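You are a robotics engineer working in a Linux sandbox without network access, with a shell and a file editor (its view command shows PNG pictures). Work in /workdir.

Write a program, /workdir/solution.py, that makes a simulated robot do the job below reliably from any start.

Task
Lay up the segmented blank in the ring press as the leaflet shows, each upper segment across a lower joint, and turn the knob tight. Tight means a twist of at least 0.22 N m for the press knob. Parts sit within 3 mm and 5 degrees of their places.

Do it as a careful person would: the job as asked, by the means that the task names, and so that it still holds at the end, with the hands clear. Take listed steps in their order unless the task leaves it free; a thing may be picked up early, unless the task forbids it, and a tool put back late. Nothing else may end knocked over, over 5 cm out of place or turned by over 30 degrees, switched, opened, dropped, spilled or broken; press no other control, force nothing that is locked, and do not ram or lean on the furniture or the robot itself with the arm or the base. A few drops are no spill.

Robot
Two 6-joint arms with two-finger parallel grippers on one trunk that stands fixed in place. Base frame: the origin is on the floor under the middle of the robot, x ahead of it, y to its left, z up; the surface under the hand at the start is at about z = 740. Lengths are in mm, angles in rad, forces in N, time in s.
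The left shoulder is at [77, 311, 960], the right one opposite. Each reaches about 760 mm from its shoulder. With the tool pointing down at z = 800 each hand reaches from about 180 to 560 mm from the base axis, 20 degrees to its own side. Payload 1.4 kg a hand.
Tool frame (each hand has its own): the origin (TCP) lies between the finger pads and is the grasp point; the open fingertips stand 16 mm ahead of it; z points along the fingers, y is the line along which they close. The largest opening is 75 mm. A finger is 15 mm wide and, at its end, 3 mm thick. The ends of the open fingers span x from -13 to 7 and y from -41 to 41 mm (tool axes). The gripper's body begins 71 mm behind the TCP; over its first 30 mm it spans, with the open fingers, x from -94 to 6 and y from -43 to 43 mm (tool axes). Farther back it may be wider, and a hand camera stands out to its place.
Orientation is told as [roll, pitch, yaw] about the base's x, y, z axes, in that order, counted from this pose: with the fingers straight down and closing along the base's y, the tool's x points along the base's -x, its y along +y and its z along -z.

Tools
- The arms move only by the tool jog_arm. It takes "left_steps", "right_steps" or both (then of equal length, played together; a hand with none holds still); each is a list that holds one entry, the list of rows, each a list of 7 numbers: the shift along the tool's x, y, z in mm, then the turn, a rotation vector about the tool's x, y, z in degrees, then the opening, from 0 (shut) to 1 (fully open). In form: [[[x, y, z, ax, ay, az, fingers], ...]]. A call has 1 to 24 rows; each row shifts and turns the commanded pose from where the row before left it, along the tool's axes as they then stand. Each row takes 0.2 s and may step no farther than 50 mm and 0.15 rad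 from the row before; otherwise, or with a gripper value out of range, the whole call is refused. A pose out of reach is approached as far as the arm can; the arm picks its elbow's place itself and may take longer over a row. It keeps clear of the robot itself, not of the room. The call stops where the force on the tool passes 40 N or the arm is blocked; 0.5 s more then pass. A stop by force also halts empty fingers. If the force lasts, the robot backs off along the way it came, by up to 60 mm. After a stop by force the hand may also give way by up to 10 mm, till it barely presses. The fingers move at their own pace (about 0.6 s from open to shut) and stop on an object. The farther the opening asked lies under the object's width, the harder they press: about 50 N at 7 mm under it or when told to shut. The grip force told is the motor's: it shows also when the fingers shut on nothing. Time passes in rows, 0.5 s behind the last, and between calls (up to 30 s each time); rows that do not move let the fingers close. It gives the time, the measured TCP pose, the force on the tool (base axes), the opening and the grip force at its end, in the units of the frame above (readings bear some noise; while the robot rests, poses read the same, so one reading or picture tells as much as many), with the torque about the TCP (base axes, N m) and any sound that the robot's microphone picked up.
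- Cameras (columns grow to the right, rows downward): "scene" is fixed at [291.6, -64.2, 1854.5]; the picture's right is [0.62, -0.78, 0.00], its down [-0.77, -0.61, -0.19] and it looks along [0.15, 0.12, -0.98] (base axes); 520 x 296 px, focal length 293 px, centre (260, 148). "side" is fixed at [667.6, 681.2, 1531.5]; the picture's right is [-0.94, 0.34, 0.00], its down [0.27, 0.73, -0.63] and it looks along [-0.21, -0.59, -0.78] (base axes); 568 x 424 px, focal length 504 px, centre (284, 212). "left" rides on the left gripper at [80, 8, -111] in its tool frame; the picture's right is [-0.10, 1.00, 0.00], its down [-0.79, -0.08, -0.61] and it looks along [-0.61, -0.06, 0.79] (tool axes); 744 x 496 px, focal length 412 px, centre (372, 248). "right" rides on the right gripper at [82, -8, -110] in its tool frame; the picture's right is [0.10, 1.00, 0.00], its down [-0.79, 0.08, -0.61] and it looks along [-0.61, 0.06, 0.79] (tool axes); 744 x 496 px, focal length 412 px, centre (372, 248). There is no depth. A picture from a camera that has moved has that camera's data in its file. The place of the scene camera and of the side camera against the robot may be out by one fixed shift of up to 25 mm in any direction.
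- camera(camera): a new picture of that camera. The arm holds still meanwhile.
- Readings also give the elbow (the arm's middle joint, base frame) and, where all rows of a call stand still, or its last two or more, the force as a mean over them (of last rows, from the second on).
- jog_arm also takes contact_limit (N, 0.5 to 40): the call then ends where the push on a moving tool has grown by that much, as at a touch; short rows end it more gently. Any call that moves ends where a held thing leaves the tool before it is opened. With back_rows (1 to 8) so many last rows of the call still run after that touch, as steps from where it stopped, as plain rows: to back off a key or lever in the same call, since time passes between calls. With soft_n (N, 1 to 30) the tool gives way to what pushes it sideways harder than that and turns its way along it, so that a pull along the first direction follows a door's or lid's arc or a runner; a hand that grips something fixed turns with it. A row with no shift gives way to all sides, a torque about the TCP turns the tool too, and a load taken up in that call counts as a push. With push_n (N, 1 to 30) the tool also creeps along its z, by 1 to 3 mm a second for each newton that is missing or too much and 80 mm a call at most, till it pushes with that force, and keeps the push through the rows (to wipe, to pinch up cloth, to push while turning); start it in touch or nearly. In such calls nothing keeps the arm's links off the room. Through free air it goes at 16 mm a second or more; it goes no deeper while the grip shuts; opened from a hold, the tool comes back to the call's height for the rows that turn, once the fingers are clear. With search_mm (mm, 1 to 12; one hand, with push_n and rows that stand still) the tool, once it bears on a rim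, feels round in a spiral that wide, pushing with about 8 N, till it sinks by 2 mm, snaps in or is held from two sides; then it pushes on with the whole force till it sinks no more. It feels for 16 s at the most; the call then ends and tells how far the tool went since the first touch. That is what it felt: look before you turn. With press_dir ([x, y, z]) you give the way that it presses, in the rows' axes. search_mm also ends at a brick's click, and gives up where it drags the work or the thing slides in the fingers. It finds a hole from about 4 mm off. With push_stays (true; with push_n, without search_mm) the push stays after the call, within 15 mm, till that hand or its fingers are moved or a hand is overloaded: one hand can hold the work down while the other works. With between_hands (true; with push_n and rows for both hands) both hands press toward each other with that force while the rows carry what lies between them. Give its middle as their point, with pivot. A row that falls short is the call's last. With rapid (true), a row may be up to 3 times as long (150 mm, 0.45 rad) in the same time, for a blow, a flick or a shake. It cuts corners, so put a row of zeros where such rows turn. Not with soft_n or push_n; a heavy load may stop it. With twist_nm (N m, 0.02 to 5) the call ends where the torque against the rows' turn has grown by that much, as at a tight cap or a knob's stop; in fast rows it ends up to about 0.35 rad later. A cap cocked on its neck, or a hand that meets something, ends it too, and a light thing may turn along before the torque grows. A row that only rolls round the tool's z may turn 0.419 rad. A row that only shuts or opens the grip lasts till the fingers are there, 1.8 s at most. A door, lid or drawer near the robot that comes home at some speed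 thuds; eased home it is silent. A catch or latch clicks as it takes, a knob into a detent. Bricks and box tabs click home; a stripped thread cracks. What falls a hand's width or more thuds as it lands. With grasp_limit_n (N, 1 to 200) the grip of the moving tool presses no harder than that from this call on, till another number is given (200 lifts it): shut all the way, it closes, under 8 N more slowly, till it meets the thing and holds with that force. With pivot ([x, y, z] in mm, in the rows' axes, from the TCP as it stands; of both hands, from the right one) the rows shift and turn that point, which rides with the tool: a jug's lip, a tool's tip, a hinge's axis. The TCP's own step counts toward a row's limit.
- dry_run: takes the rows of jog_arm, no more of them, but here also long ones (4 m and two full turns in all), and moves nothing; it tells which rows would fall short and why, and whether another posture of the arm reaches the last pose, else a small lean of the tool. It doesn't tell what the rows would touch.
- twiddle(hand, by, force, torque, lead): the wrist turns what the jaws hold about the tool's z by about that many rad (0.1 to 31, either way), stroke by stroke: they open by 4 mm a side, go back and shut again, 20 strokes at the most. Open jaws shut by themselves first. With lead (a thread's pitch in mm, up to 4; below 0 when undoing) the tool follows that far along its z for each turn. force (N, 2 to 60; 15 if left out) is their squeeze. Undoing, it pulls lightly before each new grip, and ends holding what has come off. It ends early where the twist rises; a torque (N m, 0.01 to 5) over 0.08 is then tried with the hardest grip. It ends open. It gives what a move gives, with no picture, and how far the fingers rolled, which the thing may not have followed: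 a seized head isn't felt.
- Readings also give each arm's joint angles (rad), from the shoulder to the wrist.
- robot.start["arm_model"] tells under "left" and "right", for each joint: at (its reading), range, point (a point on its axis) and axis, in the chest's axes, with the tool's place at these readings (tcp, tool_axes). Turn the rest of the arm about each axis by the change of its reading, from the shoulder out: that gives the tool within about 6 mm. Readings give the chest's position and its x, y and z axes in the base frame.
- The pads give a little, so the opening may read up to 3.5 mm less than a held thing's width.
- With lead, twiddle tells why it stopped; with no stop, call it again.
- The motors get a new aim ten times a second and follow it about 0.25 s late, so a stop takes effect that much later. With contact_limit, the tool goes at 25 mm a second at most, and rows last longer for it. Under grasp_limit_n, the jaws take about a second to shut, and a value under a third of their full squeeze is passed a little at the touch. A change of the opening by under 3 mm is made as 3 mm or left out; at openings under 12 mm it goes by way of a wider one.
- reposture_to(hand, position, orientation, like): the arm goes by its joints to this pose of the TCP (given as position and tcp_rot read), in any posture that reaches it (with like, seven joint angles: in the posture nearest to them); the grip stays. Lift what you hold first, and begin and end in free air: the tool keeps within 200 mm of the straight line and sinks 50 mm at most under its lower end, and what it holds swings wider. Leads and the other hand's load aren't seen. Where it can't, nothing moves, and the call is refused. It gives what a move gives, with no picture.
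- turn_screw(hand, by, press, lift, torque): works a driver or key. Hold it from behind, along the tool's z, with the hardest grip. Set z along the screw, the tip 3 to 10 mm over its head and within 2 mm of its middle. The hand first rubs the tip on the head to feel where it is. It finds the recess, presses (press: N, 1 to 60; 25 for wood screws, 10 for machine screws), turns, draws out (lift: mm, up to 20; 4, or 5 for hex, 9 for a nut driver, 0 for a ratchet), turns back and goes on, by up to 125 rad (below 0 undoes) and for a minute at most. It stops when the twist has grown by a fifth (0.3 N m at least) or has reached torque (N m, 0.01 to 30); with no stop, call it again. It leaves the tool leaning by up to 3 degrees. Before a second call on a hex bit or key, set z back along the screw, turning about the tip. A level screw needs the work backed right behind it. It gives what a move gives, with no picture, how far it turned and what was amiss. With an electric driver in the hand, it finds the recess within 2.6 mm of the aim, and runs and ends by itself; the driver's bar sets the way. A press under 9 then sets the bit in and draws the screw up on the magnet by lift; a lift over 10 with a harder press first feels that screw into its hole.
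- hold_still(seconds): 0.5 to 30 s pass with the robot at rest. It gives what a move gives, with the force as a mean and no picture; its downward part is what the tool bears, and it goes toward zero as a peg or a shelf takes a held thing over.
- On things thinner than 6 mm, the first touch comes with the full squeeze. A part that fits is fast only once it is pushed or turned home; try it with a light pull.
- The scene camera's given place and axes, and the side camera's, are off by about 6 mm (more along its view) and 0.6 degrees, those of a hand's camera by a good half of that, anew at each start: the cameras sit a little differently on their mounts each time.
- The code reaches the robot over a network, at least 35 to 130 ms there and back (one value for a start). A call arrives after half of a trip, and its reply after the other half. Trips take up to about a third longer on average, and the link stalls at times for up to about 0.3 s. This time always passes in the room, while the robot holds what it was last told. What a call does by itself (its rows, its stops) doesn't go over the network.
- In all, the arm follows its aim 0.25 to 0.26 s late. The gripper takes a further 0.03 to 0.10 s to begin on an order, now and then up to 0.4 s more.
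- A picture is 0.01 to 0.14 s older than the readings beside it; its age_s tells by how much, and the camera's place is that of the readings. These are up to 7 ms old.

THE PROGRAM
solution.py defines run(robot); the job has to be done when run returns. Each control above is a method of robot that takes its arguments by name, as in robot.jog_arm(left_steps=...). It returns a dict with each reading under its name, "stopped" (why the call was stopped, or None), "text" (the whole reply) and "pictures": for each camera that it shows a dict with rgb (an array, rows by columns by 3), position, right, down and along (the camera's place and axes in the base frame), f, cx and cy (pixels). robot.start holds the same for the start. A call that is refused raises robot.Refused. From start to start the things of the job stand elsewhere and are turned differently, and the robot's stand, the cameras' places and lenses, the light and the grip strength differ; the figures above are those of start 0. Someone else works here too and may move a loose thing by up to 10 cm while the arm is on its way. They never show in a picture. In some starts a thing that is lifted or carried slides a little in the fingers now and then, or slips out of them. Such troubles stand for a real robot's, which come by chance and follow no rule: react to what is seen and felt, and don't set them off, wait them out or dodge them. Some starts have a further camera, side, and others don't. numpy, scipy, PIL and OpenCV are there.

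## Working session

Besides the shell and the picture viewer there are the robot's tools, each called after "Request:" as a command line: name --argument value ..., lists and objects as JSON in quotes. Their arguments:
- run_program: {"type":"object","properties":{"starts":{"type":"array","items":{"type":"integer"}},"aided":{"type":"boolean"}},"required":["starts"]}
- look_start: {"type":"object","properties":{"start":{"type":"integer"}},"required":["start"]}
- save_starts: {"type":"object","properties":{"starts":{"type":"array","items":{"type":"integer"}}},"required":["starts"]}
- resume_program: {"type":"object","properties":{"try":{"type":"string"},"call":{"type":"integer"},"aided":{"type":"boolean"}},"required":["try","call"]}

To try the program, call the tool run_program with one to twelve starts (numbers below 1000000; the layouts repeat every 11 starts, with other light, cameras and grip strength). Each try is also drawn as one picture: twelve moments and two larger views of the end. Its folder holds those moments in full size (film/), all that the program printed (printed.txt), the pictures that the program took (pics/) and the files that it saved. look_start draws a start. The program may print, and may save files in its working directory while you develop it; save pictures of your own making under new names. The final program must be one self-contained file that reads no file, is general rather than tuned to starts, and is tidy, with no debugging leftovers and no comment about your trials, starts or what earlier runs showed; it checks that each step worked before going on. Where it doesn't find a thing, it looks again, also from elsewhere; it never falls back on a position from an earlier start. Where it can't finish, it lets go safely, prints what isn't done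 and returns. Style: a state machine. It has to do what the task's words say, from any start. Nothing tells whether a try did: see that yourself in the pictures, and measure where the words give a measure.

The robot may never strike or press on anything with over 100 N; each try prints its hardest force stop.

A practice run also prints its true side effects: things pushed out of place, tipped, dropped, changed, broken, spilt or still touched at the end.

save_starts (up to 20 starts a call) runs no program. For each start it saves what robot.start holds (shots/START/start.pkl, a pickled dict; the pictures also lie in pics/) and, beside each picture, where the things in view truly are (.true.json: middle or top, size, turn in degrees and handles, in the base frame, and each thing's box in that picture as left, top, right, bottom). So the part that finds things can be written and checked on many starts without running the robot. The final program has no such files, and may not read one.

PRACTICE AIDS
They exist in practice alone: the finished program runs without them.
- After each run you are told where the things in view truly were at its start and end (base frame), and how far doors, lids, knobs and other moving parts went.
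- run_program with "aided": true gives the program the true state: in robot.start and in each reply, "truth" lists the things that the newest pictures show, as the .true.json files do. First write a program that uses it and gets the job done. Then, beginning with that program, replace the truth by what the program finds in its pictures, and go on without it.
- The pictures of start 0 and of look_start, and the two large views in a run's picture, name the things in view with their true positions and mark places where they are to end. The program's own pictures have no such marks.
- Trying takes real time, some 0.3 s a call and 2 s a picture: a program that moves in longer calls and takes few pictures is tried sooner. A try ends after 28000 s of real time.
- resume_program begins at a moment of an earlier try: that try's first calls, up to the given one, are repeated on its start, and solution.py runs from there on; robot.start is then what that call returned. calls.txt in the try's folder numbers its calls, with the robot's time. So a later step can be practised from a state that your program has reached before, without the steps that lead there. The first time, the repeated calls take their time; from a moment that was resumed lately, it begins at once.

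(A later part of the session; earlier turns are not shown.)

```bash
cd /workdir && cat src/job.py src/choose.py
```

```text
# --------------------------------------------------------------------------- the job

class Job:
    """The state machine: each state does its part and returns the next state, or None at the end."""
    MOST_STATES, MOST_FAILURES, MOST_SEARCHES = 500, 12, 27

    def __init__(self, worker):
        self.worker, self.scene = worker, worker.scene
        self.planner = Planner(self.scene)
        self.transfer, self.press_goal = None, None
        self.inspected, self.tight, self.undone = set(), False, "the work took too many steps"
        self.calibrations = self.searches = self.troubles_in_a_row = 0
        self.spot = np.array([570, 0, MAT_Z])

    def run(self, state):
        for _ in range(self.MOST_STATES):
            if state is None:
                break
            try:
                LOG("state", state.__name__)
                state = state()
                self.troubles_in_a_row = 0
            except Trouble as trouble:
                LOG("TROUBLE", trouble)
                self.troubles_in_a_row += 1
                state = self.recover if self.troubles_in_a_row < 6 else self.give_up(trouble)
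            if STOP(self): break  # dev
        self.finish()

    def give_up(self, why):
        self.undone = why

    def calibrate(self):
        self.calibrations += 1
        if self.worker.calibrate() or self.calibrations > 3:
            return self.survey if self.scene.press is not None else self.give_up("the press was not found")
        return self.calibrate

    def survey(self):
        self.worker.survey()
        LOG("FOUND", len(self.scene.things), [k.name for k in self.scene.missing()])
        return self.choose

    def search(self):
        """Looks on the press, or where the table has been seen least."""
        self.searches += 1
        if self.searches % 3 == 0:
            self.worker.look_over_press(self.scene.arms[self.searches % 2])
        else:
            self.worker.look_over(self.scene.least_seen(self.spot), vary=1.0)
        LOG("SEARCH", [k.name for k in self.scene.missing()])
        return self.choose

    def choose(self):
        """Decides what has to be done next."""
        save(self.worker, self)  # dev
        scene, planner = self.scene, self.planner
        self.transfer, seats = None, scene.next_seats()
        if not seats:
            return self.tighten
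        for thing in [scene.press, *scene.things]:
            if thing.failures > self.MOST_FAILURES:
                return self.give_up(f"the {thing.kind.name} could not be handled")
        kind = seats[0].kind
        things = [t for t in scene.loose if t.kind is kind]
        if not scene.missing():
            self.searches = 0
        elif self.searches < (self.MOST_SEARCHES // 3 if things else self.MOST_SEARCHES):
            return self.search
        if not things:
            return self.give_up(f"no further {kind.name} was found")
        if scene.strays:
            stray = max(scene.strays, key=lambda t: t.p[2] - 5 * t.failures)
            return self.bring([stray], scene.seats_for(stray, seats))
        if kind in (MAPLE, PADAUK, TOP_PLATE) and kind not in self.inspected and not any(t.kind is kind for t in scene.laid):
            return self.inspect
        if self.press_goal is None and planner.press_ease(scene.press.T[None])[0] < 12 - 2 * scene.press.failures:
            self.press_goal = planner.working_pose()
        if self.press_goal is not None:
            blockers = planner.blockers(self.press_goal)
            return self.shift_aside(blockers[0]) if blockers else self.draw_press
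        for thing in scene.loose:
            if thing.failures < self.MOST_FAILURES / 2 and planner.handiness(thing, thing.T) < 0.3:
                return self.shift_aside(thing)
        return self.bring(things, seats)

    def bring(self, things, seats):
        """Has one of the things laid in one of the seats, or else put where it can be taken from."""
        ready = [t for t in things if seats and t.kind is seats[0].kind and t.upright]
        self.transfer = self.planner.direct(ready, seats) if ready else None
        if self.transfer is not None:
            return self.pick
        return self.shift_aside(min(things, key=lambda t: norm(t.p - self.scene.press.p) + 100 * t.failures))

    def staging(self, thing, begun=None):
        scene = self.scene
        seats = next(step for step in [scene.next_seats(), *map(scene.open_seats, LEAFLET)] if step and step[0].kind is thing.kind)
        return self.planner.staging(thing, seats, scene.press.T if self.press_goal is None else self.press_goal, begun)

    def shift_aside(self, thing):
        """Has the thing put on a free spot; it is raked if it has to topple or cannot be grasped."""
        thing.failures += 0.5
        astray = thing in self.scene.strays
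        self.transfer = self.staging(thing) if thing.upright or astray else None
        if self.transfer is not None:
            return self.pick
        self.transfer, self.spot = Transfer(thing), thing.p
        if astray and self.scene.press.failures < self.MOST_FAILURES / 3:
            self.scene.press.failures += 1
            raise Trouble(f"the {thing.kind.name} on the press cannot be grasped")
        return self.rake

    def pick(self):
        transfer = self.transfer
        self.spot = transfer.thing.p
        LOG("pick", transfer.thing.kind.name[:3], transfer.thing.p.round(), transfer.arm.name, transfer.grasp, transfer.seat and SEATS.index(transfer.seat))
        self.worker.pick(transfer.arm, transfer.thing, transfer.grasp)
        if transfer.seat is None:
            return self.put_down
        return {TOP_PLATE: self.lay_plate, STAR_KNOB: self.start_knob}.get(transfer.thing.kind, self.lay_segment)

    def put_down(self):
        transfer = self.transfer
        self.spot = transfer.T[:3, 3]
        self.worker.put_down(transfer.arm, transfer.T @ transfer.grasps.T[transfer.grasp], transfer.T @ transfer.in_stance)
        LOG("STAGED", transfer.thing.kind.name[:3], transfer.thing.p.round())
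        return self.choose

    def lay_segment(self):
        self.inspected.clear()
        self.spot = self.scene.press.p
        self.worker.lay_segment(self.transfer.arm, self.transfer.seat)
        return self.choose

    def inspect(self):
        if self.worker.inspect(max(t.seat.layer for t in self.scene.laid)):
            self.inspected.add(self.scene.next_seats()[0].kind)
        return self.choose

    def lay_plate(self):
        arm, seat = self.transfer.arm, self.transfer.seat
        self.spot = self.scene.press.p
        self.worker.lay_plate(arm, seat, self.planner.best_turn(arm, seat))
        return self.choose

    def start_knob(self):
        arm, seat = self.transfer.arm, self.transfer.seat
        start, length, _ = self.planner.swing(arm, inv(arm.in_hand), seat.travel + 22)
        if not length:
            raise Trouble("the knob is held in a way that does not reach the rod")
        self.spot = self.scene.press.p
        self.worker.start_knob(arm, seat, start, length)
        return self.choose

    def tighten(self):
        knob = self.scene.the(STAR_KNOB)
        self.transfer, self.spot = Transfer(knob), self.scene.press.p
        arm, G, start, length = self.planner.knob_stroke()
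        if not length or knob.failures > self.MOST_FAILURES:
            return self.give_up("the knob could not be turned")
        self.tight = self.worker.tighten(arm, G, start, length)
        LOG("TIGHT", self.tight)
        PROBE(self, arm, G, start)  # dev
        return None if self.tight else self.give_up("the knob does not get tight")

    def rake(self):
        thing = self.transfer.thing
        plan = self.planner.rake(thing)
        if plan is None:
            raise Trouble(f"the {thing.kind.name} is out of reach")
        before = thing.p  # dev
        LOG("RAKE", thing.kind.name[:3], thing.p.round(), round(tilt_of(thing.T) / DEG), plan[0].name, plan[2][:2].round(), round(tilt_of(plan[1]) / DEG))
        self.worker.rake(thing, *plan)
        self.worker.look_over(thing.p, 30, vary=0.5)
        LOG("  NOW", *[(t.p - before, round(tilt_of(t.T) / DEG)) for t in self.scene.loose if t.kind is thing.kind and norm(t.p - thing.p) < 80])
        return self.choose

    def draw_press(self):
        self.transfer, self.press_goal = self.planner.rod_grasp(self.press_goal), None
        self.spot = self.scene.press.p
        self.scene.press.failures += 1
        if self.transfer is None:
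            raise Trouble("the press is out of reach")
        self.worker.draw_press(self.transfer.arm, self.transfer.grasp, self.transfer.T)
        return self.choose

    def recover(self):
        """After any trouble: frees the hands and looks again at the press and at the place of the trouble."""
        scene, worker, transfer = self.scene, self.worker, self.transfer
        if scene.press is None:
            return self.calibrate
        if transfer is not None:
            transfer.thing.failures += 1
        for arm in scene.arms:
            if arm.held is not None and arm.width < 12:
                LOG("LOST", arm.held.kind.name)
                scene.forget([arm.held])
                self.spot, arm.held = arm.T[:3, 3] * (1, 1, 0) + MAT_Z * UP, None
                scene.unseen[:] = 1.0
            worker.clear(arm)
        if transfer is not None and transfer.arm is not None and transfer.arm.held is not None:
            if self.staging(transfer.thing, transfer) is None:
                return self.give_up(f"there is no room to put the {transfer.thing.kind.name} down")
            return self.put_back
        return self.look_again

    def put_back(self):
        self.put_down()
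        return self.look_again

    def look_again(self):
        scene = self.scene
        self.transfer, self.searches = None, 0
        self.inspected.clear()
        scene.forget(scene.strays)
        if norm((self.spot - scene.press.p)[:2]) > 90:
            self.worker.look_over(self.spot, 35, vary=1.0)
        self.worker.look_over_press(scene.arms[self.worker.random.integers(2)])
        return self.choose

    def finish(self):
        """Takes the hands away, empty, and tells what is not done."""
        for arm in self.scene.arms:
            try:
                self.worker.clear(arm)
                if arm.held is not None:
                    self.worker.set_aside(arm)
                self.worker.park(arm)
            except Trouble as trouble:
                print(f"The {arm.name} hand is not clear: {trouble}.")
        if not self.tight:
            left = [seat.kind.name for step in LEAFLET for seat in self.scene.open_seats(step)]
            print(f"Not done: {self.undone}. Not laid: {', '.join(left) or 'nothing'}. The knob is not known to be tight.")


# --------------------------------------------------------------------------- choosing how to do a step

def best_checked(scores, check, most=400):
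    """The index of the best score, and that score, once each is multiplied by its costly check."""
    best = (None, 0.0)
    for i in np.argsort(-scores, axis=None)[:most]:
        if scores.flat[i] <= best[1]:
            break
        index = np.unravel_index(i, scores.shape)
        best = max(best, (index, scores.flat[i] * check(*index)), key=lambda entry: entry[1])
    return best


class Transfer:
    """A thing to be taken by an arm with one of its grasps, and either its seat or its stance on the table."""

    def __init__(self, thing, arm=None, grasp=None, seat=None, T=None):
        self.thing, self.arm, self.grasp, self.seat, self.T = thing, arm, grasp, seat, T
        self.grasps, self.in_stance = thing.grasps, thing.in_stance


class Planner:
    """Finds arms, grasps and places that are within reach and clear of everything."""
    LEAST = 0.22

    def __init__(self, scene):
        self.scene, self.arms = scene, scene.arms
        self.random = np.random.default_rng(0)

    def whim(self, thing, shape):
        """Factors for scores that bring other ways to the fore once a thing has given trouble."""
        return 1 - min(0.15 * thing.failures, 0.6) * self.random.random(shape)

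    def press_room(self, arm, press, layers=4):
        """The room around the press and its lowest layers, were it to stand at that pose."""
        scene = self.scene
        around = [(PRESS.solids, press, 0)] + [(t.shape.solids, press @ t.seat.T, 0) for t in scene.laid if t.seat.layer < layers]
        return Room(scene, arm, [scene.press, *(t for t in scene.things if norm(t.p - press[:3, 3]) < 125 or t.seat)], around)

    def seat_ratings(self, arm, seat, press):
        """For each grasp, how well the arm lays a part with it, the press standing at that pose."""
        room, grasps = self.press_room(arm, press), seat.kind.grasps
        if seat.kind.shape is not SEGMENT:
            rating = np.minimum(room.rate(press @ seat.T, grasps), room.reach(press @ seat.near(up=seat.travel) @ grasps.T))
            return np.tile(rating.reshape(-1, len(TILTS)).max(0), len(rating) // len(TILTS))
        tools = press @ seat.near(out=6, up=3) @ grasps.T
        rating = np.minimum(room.rate(press @ seat.near(up=3), grasps), room.reach(tools))
        for g in np.flatnonzero(rating):
            rating[g] = min(rating[g], room.space(tools[g], grasps.width[g]))
        return rating

    def direct(self, things, seats):
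        """The easiest transfer of one of the things straight to one of the seats, or None."""
        grasps = seats[0].kind.grasps
        puts = np.array([[self.seat_ratings(arm, seat, self.scene.press.T) for seat in seats] for arm in self.arms])
        picks = np.array([[Room(self.scene, arm).rate(t.stance, grasps) for t in things] for arm in self.arms])
        both = np.minimum(puts[:, None], picks[:, :, None])
        merits = np.array([grasps.merit * self.whim(t, len(grasps.T)) / (1 + t.failures) for t in things])
        scores = np.where(both > self.LEAST, both * merits[:, None], 0.0)
        a, t, s, g = np.unravel_index(scores.argmax(), scores.shape)
        return Transfer(things[t], self.arms[a], g, seat=seats[s]) if scores.any() else None

    def best_turn(self, arm, seat):
        """The turn (degrees) of a round part about the rod with which the arm that holds it works best."""
        turns = np.arange(0, 360, 5)
        room, press = Room(self.scene, arm), self.scene.press.T
        tools = np.array([press @ turned(seat.near(up=up), turns) @ inv(arm.in_hand) for up in (0, seat.travel + LIFT)])
        scores = arm.ease(arm.kin.inverse(tools)).min(0) - 0.1 * np.abs(arm.kin.inverse(tools[0])[:, 4]) / DEG
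        index, _ = best_checked(np.nan_to_num(scores), lambda n: room.space(tools[0, n], arm.width + SPARE))
        if index is None:
            raise Trouble(f"the {seat.kind.name} is held in a way that does not reach the rod")
        return turns[index]

    def swing(self, arm, G, highest):
        """The range of turns (degrees, clockwise) for a stroke at the knob with the tool at G in its frame, and its ease."""
        seat, turns = LEAFLET[-1][0], np.arange(0, 360, 5)
        tools = np.array([self.scene.press.T @ turned(seat.near(up=up), turns) @ G for up in (0, highest)])
        ease = arm.ease(arm.kin.inverse(tools)).min(0)
        ease[self.press_room(arm, self.scene.press.T, 3).clearance(tools[0], KNOB_OPENING) < 2] = 0.0
        for length in (120, 90, 60, 40):
            worst = np.min([np.roll(ease, k) for k in range(length // 5 + 1)], 0)
            if worst.max() > 10:
                return turns[worst.argmax()], length, worst.max()
        return 0, 0, 0.0

    def knob_stroke(self):
        """The arm, the tool's pose in the knob's frame, and the start and length of the best stroke."""
        strokes = [(arm, G, *self.swing(arm, G, LIFT)) for arm in self.arms for G in KNOB_GRASPS.T[:len(TILTS)]]
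        return max(strokes, key=lambda s: s[3] + min(s[4], 22) - tilt_of(s[1]) / DEG / 4)[:4]

    def free_spots(self, thing, press):
        """Flat places with room for the thing and for fingers around it."""
        scene, radius = self.scene, thing.shape.radius
        spots = np.mgrid[300:650:22, -350:351:28, 0:1].reshape(3, -1).T + [0, scene.home[1, 3], 0]
        free = scene.on_mat(spots, radius + 6)
        if thing.kind.material != "pale":
            free |= ~scene.on_mat(spots, -radius - 14)
        keep_off = [(T[:3, 3], 125) for T in (scene.press.T, press)]
        for centre, room in keep_off + [(t.p, t.shape.radius + 12) for t in scene.loose if t is not thing]:
            free &= norm((spots - centre)[:, :2]) > radius + room
        return spots[free] + np.outer(scene.ground(spots[free]), UP)

    def staging(self, thing, seats, press, begun=None):
        """A transfer of the thing to a free spot from where it gets to one of the seats, or None.

        With a transfer that is begun, its arm and grasp are kept.
        """
        scene, transfer = self.scene, begun or Transfer(thing)
        grasps, flat = transfer.grasps, thing.kind.grasps
        spots = self.free_spots(thing, press) - apply(transfer.in_stance, thing.shape.corners)[:, 2].min() * UP
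        poses = pose(about(2, np.arange(0, 360, 15) * DEG)[:, None], spots).reshape(-1, 4, 4)
        rooms = [Room(scene, arm, [thing], [(FULL_PRESS, press, 0)]) for arm in self.arms]
        firsts, onward = [], []
        for room in rooms:
            if begun is None:
                picks = Room(scene, room.arm).rate(thing.stance, grasps) * grasps.merit * self.whim(thing, len(grasps.T))
                firsts += [(room, grasps, g, picks[g]) for g in np.argsort(-picks)[:4] if picks[g] > 0.08]
            elif begun.arm is room.arm:
                firsts += [(room, grasps, begun.grasp, 1.0)]
        if not firsts or not len(poses):
            return None
        for room in rooms:
            puts = np.max([self.seat_ratings(room.arm, seat, press) for seat in seats], 0) * flat.merit
            onward += [(room, flat, g, np.minimum(room.reach(poses @ flat.T[g]), puts[g])) for g in np.argsort(-puts)[:10]]
        onward_ratings = np.array([step[3] for step in onward])
        nearness = 1 - norm(poses[:, :3, 3] - thing.p) / 2500 - norm(poses[:, :3, 3] - press[:3, 3]) / 2500
        scores = np.array([room.reach(poses @ grasps.T[g]) * rating for room, _, g, rating in firsts]) * nearness
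        scores *= (0.1 + onward_ratings.max(0)) * self.whim(thing, len(poses))

        def check(i, n):
            steps = [firsts[i]] + [onward[onward_ratings[:, n].argmax()]] * bool(onward_ratings[:, n].any())
            return min(room.space(poses[n] @ among.T[g], among.opening[g]) for room, among, g, _ in steps)

        index, _ = best_checked(scores, check)
        if index is None:
            return None
        room, _, transfer.grasp, _ = firsts[index[0]]
        transfer.arm, transfer.seat, transfer.T = room.arm, None, poses[index[1]]
        return transfer

    def handiness(self, thing, T):
        """How well the thing could be taken at that pose once the press is full."""
        grasps, best = thing.kind.grasps, 0.0
        for arm in self.arms:
            room = Room(self.scene, arm, [thing], [(FULL_PRESS, self.scene.press.T, 0)])
            tools = T @ grasps.T
            best = max(best, best_checked(room.reach(tools), lambda g: room.space(tools[g], grasps.opening[g]))[1])
        return best if T[2, 2] > 0.8 else 0.0

    def press_ease(self, poses):
        """For each pose of the press, how easily (degrees from the joints' limits) the hardest open seat is reached."""
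        scene, grasps = self.scene, SEGMENT_GRASPS
        worst = np.full(len(poses), 30.0)
        for seat in scene.open_seats(sum(LEAFLET[:5], [])):
            best = np.full(len(poses), -30.0)
            for arm in self.arms:
                room = Room(scene, arm, scene.things)
                tools = seat.near(out=4, up=3) @ grasps.T
                usable = (grasps.width == WIDE) | (seat is LEAFLET[0][0])
                usable[usable] = [room.space(scene.press.T @ tools[g], grasps.opening[g]) > 0.6 for g in np.flatnonzero(usable)]
                eases = [arm.ease(arm.kin.inverse(lifted(poses[:, None] @ tools[usable], up))) for up in (0, LIFT)]
                best = np.maximum(best, np.minimum(*eases).max(1, initial=-30.0))
            worst = np.minimum(worst, best)
        return worst

    def working_pose(self):
        """Where the press should stand: with every seat in easy reach, and not far from where it is."""
        scene = self.scene
        steps = np.concatenate([circle(length, 24, 0) for length in (30, 45, 60, 72, 85, 100, 130, 170)])
        turns = np.array([0, -7, 7, -14, 14])
        poses = pose(about(2, yaw_of(scene.given) + turns * DEG)[:, None], scene.press.p + steps).reshape(-1, 4, 4)
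        effort = np.repeat(np.abs(turns), len(steps)) / 3.5 + np.tile(norm(steps), len(turns)) / 12
        fit = scene.on_mat(poses[:, :3, 3], 62)
        poses, effort = poses[fit], effort[fit]
        ease = np.minimum(*(self.press_ease(turned(poses, turn)) for turn in (-3, 3)))
        return poses[(np.minimum(ease, 22) - effort - [0.7 * len(self.blockers(T)) for T in poses]).argmax()]

    def blockers(self, goal):
        """The loose things in the way of the press to the goal."""
        path = np.linspace(self.scene.press.p[:2], goal[:2, 3], 5)
        gaps = [norm(apply(t.T, t.shape.corners)[:, None, :2] - path).min(0) for t in self.scene.loose]
        return [t for t, gap in zip(self.scene.loose, gaps) if gap.min() < min(106, gap[0] - 1)]

    def rod_grasp(self, goal):
        """The transfer with which the press is best drawn to the goal, or None."""
        scene, grasps = self.scene, ROD_GRASPS
        rooms = [Room(scene, arm) for arm in self.arms]
        ahead = [Room(scene, arm, [scene.press, *scene.laid]) for arm in self.arms]
        scores = np.array([np.minimum(room.reach(scene.press.T @ grasps.T), room.reach(goal @ grasps.T)) for room in rooms])
        index, _ = best_checked(scores * grasps.merit * self.whim(scene.press, scores.shape), lambda a, g: min(
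            rooms[a].space(scene.press.T @ grasps.T[g], 30.0), ahead[a].space(goal @ grasps.T[g], 30.0)))
        return index and Transfer(scene.press, self.arms[index[0]], index[1], T=goal)

    def pulls(self, thing):
        """Shifts that would make the thing handier, or topple it if it lies on its side, with their gains."""
        scene = self.scene
        if thing.upright:
            pulls = np.concatenate([circle(length, 16, 0) for length in (30, 50, 75)])
            farness = np.min([norm((thing.p + pulls - arm.kin.base)[:, :2]) for arm in self.arms], 0)
            gains = np.array([self.handiness(thing, shift(pull) @ thing.T) for pull in pulls])
            gains += 0.4 * np.clip((farness.max() - farness) / 150, 0, 1) ** 2 + 0.02
            gains *= np.where(scene.on_mat(thing.p + pulls, 12) == scene.on_mat(thing.p), 1.0, 0.4)
        else:
            pulls = np.outer((26, -26), unit(thing.T[:3, 2] * (1, 1, 0)))
            gains = np.array([0.3 + scene.on_mat(thing.p + pull) + 0.3 * scene.on_mat(thing.p + pull, 20) for pull in pulls])
        room, outline = Room(scene, self.arms[0], [thing]), at_height(apply(thing.T, thing.shape.dots), MAT_Z + 8)
        for i, pull in enumerate(pulls):
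            gaps = room.gaps(outline + np.linspace(0.2 * pull, 1.1 * pull, 6)[:, None])
            gains[i] *= np.clip(gaps.min() / 5, 0.05, 1) * (1 - norm(pull) / 300) * scene.on_table(thing.p + 1.3 * pull)
        return pulls, gains * self.whim(thing, len(gains))

    def rake(self, thing):
        """An arm, a pose of its shut fingers behind the thing's top and their stroke from there; or None."""
        scene, dots = self.scene, apply(thing.T, thing.shape.dots)
        top = dots[dots[:, 2] > dots[:, 2].max() - 12]
        level, middle = top[:, 2].max(), apply(thing.T, thing.shape.middle * UP)
        manners = np.array(list(itertools.product((0, -20, 20, -40, 40), (0, 20, 35, 45, 52, 58, 63),
                                                  (0, -45, 45, -90, 90, -105, 105))))
        backs = np.array([4, 9, 15, 22])
        pulls, gains = self.pulls(thing)
        best = (0.0,)
        for arm in self.arms:
            line = math.degrees(math.atan2(*(middle - arm.kin.base)[1::-1]))
            hands = np.array([tool_pose((0, 0, 0), line + turn, tilt, spin) for turn, tilt, spin in manners])
            lowest = apply(hands, [(x, y, 16) for x in (-6.5, 6.5) for y in (-3, 3)])[..., 2].min(1)
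            touch = apply(hands, [(0, 0, 16)])[:, 0]
            touch = touch - hands[:, :3, 2] * np.maximum((touch[:, 2] - lowest - 7) / hands[:, 2, 2], 0)[:, None]
            hands = shift(np.c_[middle[:2] - touch[:, :2], level - 11 - lowest]) @ hands
            with_it, without = Room(scene, arm), Room(scene, arm, [thing])
            for i in np.argsort(-gains)[:10]:
                way = unit(pulls[i])
                behind = ((middle - top) @ way).max()
                starts = shift(-np.outer(behind + 3 + backs, way))[:, None] @ hands
                ends = shift(pulls[i] - (behind + 5) * way) @ hands
                scores = np.minimum(with_it.reach(starts), without.reach(ends)) * (1 - manners[:, 1] / 250) * gains[i]
                scores *= (1 - backs[:, None] / 100) * self.whim(thing, scores.shape)
                index, score = best_checked(np.where(scores > best[0], scores, 0.0), lambda b, n: min(
                    with_it.space(starts[b, n], 0.0, 4.0), without.space(ends[n], 0.0, 4.0),
                    without.space((starts[b, n] + ends[n]) / 2, 0.0, 4.0)), 250)
                if score > best[0]:
                    best = (score, arm, starts[index], (ends[index[1]] - starts[index])[:3, 3])
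        return best[1:] or None
```

```bash
cd /workdir && cat src/shapes.py src/grasp.py src/plan.py src/colour.py
```

```text
# --------------------------------------------------------------------------- the things of the job

TABLE_Z, MAT_Z = 740.0, 749.0
MAT_HALF = np.array([152.0, 398.0])
FLOOR, BED, RIM, ROD_TOP = 11.0, 11.7, 17.0, 94.0
RING_RADIUS, THICK, WIDE, LONG = 52.0, 22.0, 28.0, 54.25
PLATE_TOP, PITCH = 29.0, 1.25
MITRE = 22.5 * DEG


def octagon(apothem, z):
    return circle(apothem / math.cos(MITRE), 8, z, MITRE)


def press_shape():
    """Origin under the rod; x points at the middle of a side."""
    outer, trough, island = octagon(88.0, RIM), octagon(66.75, RIM), octagon(37.25, RIM)
    solids = [prism(outer, 0, FLOOR), prism(island, FLOOR - 1, RIM), prism(circle(4.0, 10, 0), FLOOR, ROD_TOP)]
    solids += [prism(np.r_[a, b], FLOOR - 1, RIM) for a, b in zip(loop(outer), loop(trough))]
    edges = [loop(outer), loop(trough), loop(island), loop(at_height(outer, 0)), loop(at_height(trough, FLOOR)),
             loop(at_height(island, FLOOR)), np.stack([outer, at_height(outer, 0)], 1), loop(circle(3.3, 8, ROD_TOP))]
    return Shape(solids, edges, [(0, 0, 4.0, RIM + 2, ROD_TOP - 7)])


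def segment_shape(bevels, bevel=0.8):
    """Origin in the middle; x runs along the ring and y outwards. Only close views show both edges of the bevels."""
    def face(inset, z):
        y = np.array([1, 1, -1, -1]) * (WIDE / 2 - inset)
        half = LONG / 2 - inset / math.cos(MITRE) + (y - WIDE / 2) * math.tan(MITRE)
        return np.c_[half * [1, -1, -1, 1], y, np.full(4, z)]

    sides = [face(0, THICK / 2 - bevel), face(0, bevel - THICK / 2)]
    flats = [face(bevel if bevels else 3.0, z) for z in (THICK / 2, -THICK / 2)]
    return Shape([Solid(np.concatenate(sides + flats))], [*map(loop, sides + flats * bevels), np.stack(sides, 1)])


def plate_shape(radius=66.0, thick=6.9, hub=18.3, top=PLATE_TOP):
    """Origin in the middle of the underside."""
    disc, boss = circle(radius, 40, 0), circle(hub, 24, 0)
    edges = [loop(disc), loop(circle(radius - 0.3, 40, thick - 0.3)), loop(at_height(boss, thick)),
             loop(circle(hub - 0.4, 24, top - 0.4)), loop(circle(4.6, 12, top - 0.5))]
    return Shape([prism(disc, 0, thick - 0.6), prism(boss, thick - 1, top - 0.8)], edges,
                 [(0, 0, hub, thick + 1, top - 2), (0, 0, radius, 1, thick - 1)])


def knob_shape(mean=18.95, wave=1.8, low=6.7, top=19.1, boss=7.5):
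    """Origin under the brass boss; x points at a lobe."""
    def star(inset, z):
        rim = circle(1.0, 60, 0)
        return at_height(rim * (mean - inset + wave * np.cos(np.arange(60) * math.pi / 5))[:, None], z)

    body = star(0.5, 0)
    bars = [prism(body[(np.r_[-3:4, 27:34] + 10 * k) % 60], low + 0.4, top - 0.4) for k in range(3)]
    lobes = [(x, y, 4.5, low + 1.5, top - 1.5) for x, y, _ in circle(mean + wave - 4.5, 6, 0)]
    return Shape(bars + [prism(circle(mean - wave - 0.5, 12, 0), low + 0.4, top - 0.4), prism(circle(boss, 16, 0), 0, low + 1)],
                 [loop(star(0.4, top - 0.4)), loop(star(0.4, low + 0.4)), loop(circle(boss, 16, 0))],
                 lobes + [(0, 0, boss, 0.5, low - 0.5)])


PRESS, PLATE, KNOB = press_shape(), plate_shape(), knob_shape()
SEGMENT, HELD_SEGMENT = segment_shape(False), segment_shape(True)
FULL_PRESS = PRESS.solids + [prism(octagon(68.0, 0), FLOOR, BED + 2 * THICK)]


# --------------------------------------------------------------------------- the hand, in its tool frame

def finger(side, sections):
    """A piece of a shut finger through sections (z, x of its back, thickness)."""
    return Solid([(x, side * y, z) for z, back, thick in sections for x in (back, 6.5) for y in (0, thick)])


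FINGERS = {side: [finger(side, ((16, -6.5, 3), (-11, -30, 7.3))),
                  finger(side, ((-11, -30, 7.3), (-49, -66, 23), (-57, -88, 25), (-68, -88, 25)))] for side in (1, -1)}
PALM = [box((-94, 7), (-44, 44), (-105, -66)), box((-6, 7), (-40, 40), (-68, -56)),
        box((-80, -8), (-36, 36), (-215, -105))]
CAMERA = {side: [box((66, 101), (8 * side - 15, 8 * side + 15), (-136, -101)),
                 box((-8, 70), (8 * side - 5, 8 * side + 5), (-126, -114))] for side in (1, -1)}


def hand_bodies(T, width):
    """The parts of the hand that its camera sees."""
    return [(PALM[:2], T, 1.5)] + [(FINGERS[s], T @ shift((0, s * width / 2, 0)), 1.0) for s in (1, -1)]


def whole_hand(side, T, width):
    return hand_bodies(T, width) + [(PALM[2:] + CAMERA[side], T, 1.5)]


def finger_outline(width):
    """The edges of the open fingers that stand out against the room."""
    marks = np.array([(5.71, 0.27, 17.76), (-6.98, -0.47, 14.82), (-48.45, 1.98, -31.71),
                      (6.55, 2.66, 15.92), (6.59, 7.37, -10.69), (6.86, 22.89, -48.5)]) + [0, width / 2, 0]
    ends = marks[[(0, 1), (1, 2), (3, 4), (4, 5), (0, 3)], :]
    ends = ends + (ends[:, ::-1] - ends) * 0.08
    return Shape([], [ends, ends * [1, -1, 1]])


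# --------------------------------------------------------------------------- ways to hold things

SPARE, KNOB_OPENING = 16.0, 64.0
TILTS = (-30, -20, -10, 0, 10, 20, 27, 33, 39, 45)


class Grasps:
    """Tool poses in a thing's frame, each with the thing's width between the fingers and a merit.

    A hold is (centre, height of the fingertips, heading, width, merit); the tool may be tilted in each.
    """

    def __init__(self, holds):
        entries = [(self.tool_at(centre, tips, heading, tilt), width, merit - abs(tilt - 15) / 150)
                   for centre, tips, heading, width, merit in holds for tilt in TILTS]
        self.T, self.width, self.merit = (np.array(column) for column in zip(*entries))
        self.opening = self.width + SPARE

    @staticmethod
    def tool_at(centre, tips, heading, tilt):
        T = tool_pose((0, 0, 0), heading, tilt)
        pad, corners = apply(T, (0, 0, 9)), apply(T, [(-6.5, 0, 16), (6.5, 0, 16)])
        return shift((centre[0] - pad[0], centre[1] - pad[1], tips - corners[:, 2].min())) @ T


SEGMENT_GRASPS = Grasps([((0, 0), -3, heading, WIDE, 1.0) for heading in (0, 180)] +
                        [((-3.95 * end, 4.43), -3, heading * end, 50.0, 0.7) for end in (1, -1) for heading in (67.5, -112.5)])
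EDGEWISE_GRASPS = Grasps([((0, 0), tips, heading, THICK, 1 - tips / 20) for tips in (-2, 4) for heading in (0, 180)])
PLATE_GRASPS = Grasps([((0, 0), 13, heading, 36.6, 1.0) for heading in range(0, 360, 15)])
KNOB_GRASPS = Grasps([((0, 0), 5, heading, 37.0, 1.0) for heading in range(0, 360, 60)] +
                     [((0, 0), 7, heading, 41.5, 0.5) for heading in range(30, 360, 60)])
ROD_GRASPS = Grasps([((0, 0), tips, heading, 8.0, 1 - tips / 200) for tips in (24, 42, 64) for heading in range(0, 360, 20)])


# --------------------------------------------------------------------------- free room and ways through it

# Furniture: the robot's own bench in the base frame; mat, leaflet stand, boards and cloth around the press's home.
BENCH = box((-150, 190), (-430, 430), (700, 895))
SURROUNDINGS = [box((-MAT_HALF[0], MAT_HALF[0]), (-MAT_HALF[1], MAT_HALF[1]), (-30, 0)),
                Solid([(x, y, z) for y in (-340, 340) for x, z in ((182, -9), (380, 270), (380, -9))]),
                box((-60, 300), (462, 700), (-30, 16)), box((-60, 300), (-700, -462), (-30, 16)),
                box((-290, -60), (-700, -490), (-30, 45))]


def hand_dots(side):
    """Points over the hand with the fingers shut, the room each needs, and the way each moves as they open."""
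    parts = [(s, 13.0, 5.0, 0) for s in PALM] + [(s, 13.0, 3.0, 0) for s in CAMERA[side]]
    for way, (tip, root) in FINGERS.items():
        parts += [(tip, 4.5, 0.0, way), (root, 8.0, 1.5, way)]
    dots = [s.surface(spacing) for s, spacing, _, _ in parts]
    room, ways = (np.concatenate([np.full(len(d), part[i]) for d, part in zip(dots, parts)]) for i in (2, 3))
    return np.concatenate(dots), room, np.outer(ways, (0, 0.5, 0))


HAND_DOTS = {side: hand_dots(side) for side in (1, -1)}
FAR, LIFT = 25.0, 32.0


class Room:
    """The obstacles as they stand, for asking how near a hand comes to them."""

    def __init__(self, scene, arm, left_out=(), added=()):
        self.arm = arm
        bodies = scene.bodies(arm.held, *left_out) + list(added) + [([BENCH], np.eye(4), 0)]
        bodies += [([s], scene.home, 0) for s in SURROUNDINGS]
        self.solids = [(s, inv(T)) for solids, T, _ in bodies for s in solids]
        corners = [apply(T, s.corners) for solids, T, _ in bodies for s in solids]
        self.low = np.array([c.min(0) for c in corners]) - FAR
        self.high = np.array([c.max(0) for c in corners]) + FAR

    def gaps(self, pts):
        """The distance of each point from the nearest obstacle, up to FAR."""
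        flat = pts.reshape(-1, 3)
        out = np.minimum(flat[:, 2] - TABLE_Z, FAR)
        x, y, z = flat.T.copy()
        for i in np.flatnonzero(((self.low < flat.max(0)) & (self.high > flat.min(0))).all(1)):
            (solid, back), low, high = self.solids[i], self.low[i], self.high[i]
            near = np.flatnonzero((z < high[2]) & (y > low[1]) & (y < high[1]) & (x > low[0]) & (x < high[0]))
            if len(near):
                out[near] = np.minimum(out[near], solid.distance(apply(back, flat[near])))
        return out.reshape(pts.shape[:-1])

    def clearance(self, T, width, load=None):
        """The room to spare around the hand, and the points it carries, at each pose of a stack."""
        dots, room, ways = HAND_DOTS[self.arm.side]
        dots = dots + ways * width
        if load is not None:
            dots, room = np.r_[dots, load], np.r_[room, np.zeros(len(load))]
        return np.concatenate([(self.gaps(apply(T[i:i + 100], dots)) - room).min(-1) for i in range(0, len(T), 100)])

    def reach(self, T):
        """How well the arm reaches the poses and the air above them: 0 for not at all, 1 for easily."""
        ease = np.minimum(*(self.arm.ease(self.arm.kin.inverse(lifted(T, height))) for height in (0, LIFT)))
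        return np.clip((ease - 3) / 17, 0, 1)

    def space(self, T, opening, enough=2.2):
        """How freely the open hand comes down to the pose: 0 for not at all, 1 for easily."""
        return np.clip(self.clearance(np.array([lifted(T, height) for height in (0, LIFT / 2, LIFT)]), opening).min() / enough, 0, 1)

    def rate(self, T, grasps):
        """For each grasp, how well it takes a thing at the pose."""
        tools = T @ grasps.T
        rating = self.reach(tools)
        for i in np.flatnonzero(rating):
            rating[i] = min(rating[i], self.space(tools[i], grasps.opening[i]))
        return rating

    def raised(self, q, height):
        """The joints for the same pose higher up, and drawn in where it would be out of reach."""
        kin = self.arm.kin
        inward = -np.array([math.cos(q[0]), math.sin(q[0]), 0.0])
        qs = kin.inverse(shift(height * UP + np.outer(np.arange(0, 90, 6), inward)) @ kin.forward(q))
        fit = self.arm.ease(qs) > min(self.arm.ease(q), 6.0) - 1.0
        return qs[fit.argmax()] if fit.any() else q - [0, height / 500, 0, 0, 0, 0]

    def way(self, goal, width, load=None):
        """Joint waypoints to the goal: the lowest way that keeps well clear of everything."""
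        kin, start = self.arm.kin, self.arm.q
        heights = kin.forward(np.array([start, goal]))[:, 2, 3]
        spare = self.clearance(kin.forward(np.array([start, goal])), width, load)
        best = (-math.inf, None)
        for level in (0, *(heights.min() + np.array([15, 30, 50, 75, 105, 140, 190]))):
            lifts = np.maximum(level - heights, 0)
            knots = np.array([start, self.raised(start, lifts[0]), self.raised(goal, lifts[1]), goal])
            n = int(np.abs(knots[2] - knots[1]).max() / (1.5 * DEG)) + 2
            qs = np.concatenate([np.linspace(a, b, k) for a, b, k in zip(knots, knots[1:], (4, n, 4))])
            T = kin.forward(qs)
            away = norm(T[:, None, :3, 3] - T[[0, -1], :3, 3])
            wanted = np.minimum((spare - 1.5 + 0.2 * away).min(1), 13.0)
            slack = (self.clearance(T, width, load) - wanted).min()
            best = max(best, (slack, knots[1:]), key=lambda entry: entry[0])
            if slack >= 0:
                break
        if best[0] < -6:
            raise Trouble(f"no free way for the {self.arm.name} arm")
        return best[1]

    def way_out(self, width):
        """Joint waypoints straight up to where the fingers may open or shut."""
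        for height in range(int(LIFT), 130, 10):
            qs = np.array([self.raised(self.arm.q, h) for h in (height / 3, height)])
            if self.clearance(self.arm.kin.forward(qs[1:]), 0.0)[0] > 9 and self.clearance(self.arm.kin.forward(qs[1:]), width)[0] > 5:
                break
        return qs

    def viewpoint(self, spot, distance, turn, steepest, spin, opening):
        """Joints with which the camera looks down on the spot from that far, or None; turn is off the arm's line."""
        arm = self.arm
        heading = math.degrees(math.atan2(*(spot - arm.kin.base)[1::-1])) + turn
        R = np.array([tool_pose((0, 0, 0), heading, slant - 27, spin) for slant in range(steepest, 76, 5)])
        aim = arm.mount[:3, 3] + distance * (arm.mount[:3, :3] @ unit((0, -0.12 if opening else -0.19, 1)))
        T = shift(spot) @ R @ shift(-aim)
        qs = arm.kin.inverse(T)
        fit = (arm.ease(qs) > 9) & (self.clearance(T, max(arm.width, opening)) > 14)
        return qs[fit.argmax()] if fit.any() else None


# --------------------------------------------------------------------------- things from colours

class Colours:
    """Which pixels of a view have the colour of each material."""
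    TABLE_TONE = np.array([0.095, 0.03, 0.68])

    def __init__(self, view, on_mat, on_table):
        logs = np.log(cv2.GaussianBlur(view.smooth, (0, 0), 0.8) + 4)
        tones = np.dstack([logs[..., 0] - logs[..., 1], logs[..., 1] - logs[..., 2], logs[..., 1]])
        grid = np.mgrid[420:720:15, -460:620:15, MAT_Z:MAT_Z + 1].reshape(3, -1).T
        grid = grid[on_mat(grid, 15) & view.sees(grid)]
        if len(grid) > 30:
            mat = view.sample(tones, view.project(grid))
            mat = np.median(mat[mat[:, 2] <= np.percentile(mat[:, 2], 60)], axis=0)
        else:
            mat = np.median(tones[~view.mask(view.blockers, 6)], axis=0) - self.TABLE_TONE
        red, yellow, _ = np.moveaxis(tones - mat - self.TABLE_TONE, -1, 0)
        light = tones[..., 2] - mat[2]
        coarse = np.dstack(np.meshgrid(*(np.arange(1.5, n, 4) for n in view.size)))
        over_mat, over_table = (cv2.resize(m.astype(np.uint8), tuple(view.size.tolist())) > 0 for m in (
            on_mat(view.on_plane(coarse, MAT_Z), 4), on_table(view.on_plane(coarse, MAT_Z + 26))))
        padauk = red - 0.5 * yellow > 0.42
        walnut = (red > 0.15) & (red - 0.8 * yellow > 0.04) & ~padauk
        pale = ((yellow - 0.5 * red > 0.035) & (light > -0.3) & (red > -0.055)) | (over_mat & (light > 0.35))
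        black = (light < -0.4) & (red < 0.12) & (red > -0.2)
        self.view, self.free = view, over_table & ~view.mask(view.blockers, 6)
        self.creaminess = light - 2 * (red + yellow)
        self.masks = {"walnut": walnut, "padauk": padauk, "pale": pale & ~walnut & ~padauk, "black": black}

    def plain(self, region):
        """The pixels of a region of tan wood that are not as creamy as maple."""
        usual = np.median(self.creaminess[region]) if region.any() else 0.0
        return region & (self.creaminess < usual + 0.27)

    def patches(self, material, open_pixels, radii):
        """The middles, on the table, of patches of the material whose inner circle has a radius in the range (mm)."""
        mask = cv2.medianBlur((self.masks[material] & open_pixels).astype(np.uint8), 5)
        depth = cv2.distanceTransform(mask, cv2.DIST_L2, 5)
        v, u = np.nonzero((depth > 4) & (depth == cv2.dilate(depth, np.ones((21, 21), np.uint8))))
        spots = []
        for radius, uv in sorted(zip(depth[v, u].tolist(), np.c_[u, v].tolist()), reverse=True):
            spot = self.view.on_plane(uv, MAT_Z + 12)
            radius /= self.view.scale_at(spot)
            if radii[0] < radius < radii[1] and norm(spot - self.view.eye) < 600:
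                if all(norm(spot - other) > 2 * radii[0] for other in spots):
                    spots.append(spot)
        return spots

    def shares(self, material, open_pixels, body):
        """How much of the body's picture, and of the fringe around it, has the colour of the material."""
        covered = self.view.mask([body])
        fringe = self.view.mask([body], 9) & ~self.view.mask([body], 3)
        return [(m & open_pixels & self.masks[material]).sum() / ((m & open_pixels).sum() + 10) for m in (covered, fringe)]

    def matches(self, material, open_pixels, shape, guesses):
        """The guesses, each slid to where its silhouette best covers the material, the best first."""
        view, middle = self.view, apply(guesses[0], shape.middle)
        scale = min(1.0, 22 / (shape.radius * view.scale_at(middle)))
        warp = np.c_[np.eye(2) * scale, 50 - view.project(middle) * scale]
        votes = np.where(open_pixels, np.where(self.masks[material], 1.0, -1.0), -0.2).astype(np.float32)
        votes = cv2.warpAffine(votes, warp, (101, 101), borderValue=-0.2)
        ranked = []
        for T in guesses:
            stamp = view.silhouette(shape.solids, T, (61, 61), view.project(middle) - 30 / scale, scale)
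            _, score, _, at = cv2.minMaxLoc(cv2.matchTemplate(votes, stamp.astype(np.float32), cv2.TM_CCORR))
            ranked.append((score, view.slid(shape, T, (np.array(at) - 20) / scale)))
        return [T for _, T in sorted(ranked, key=lambda entry: -entry[0])]
```

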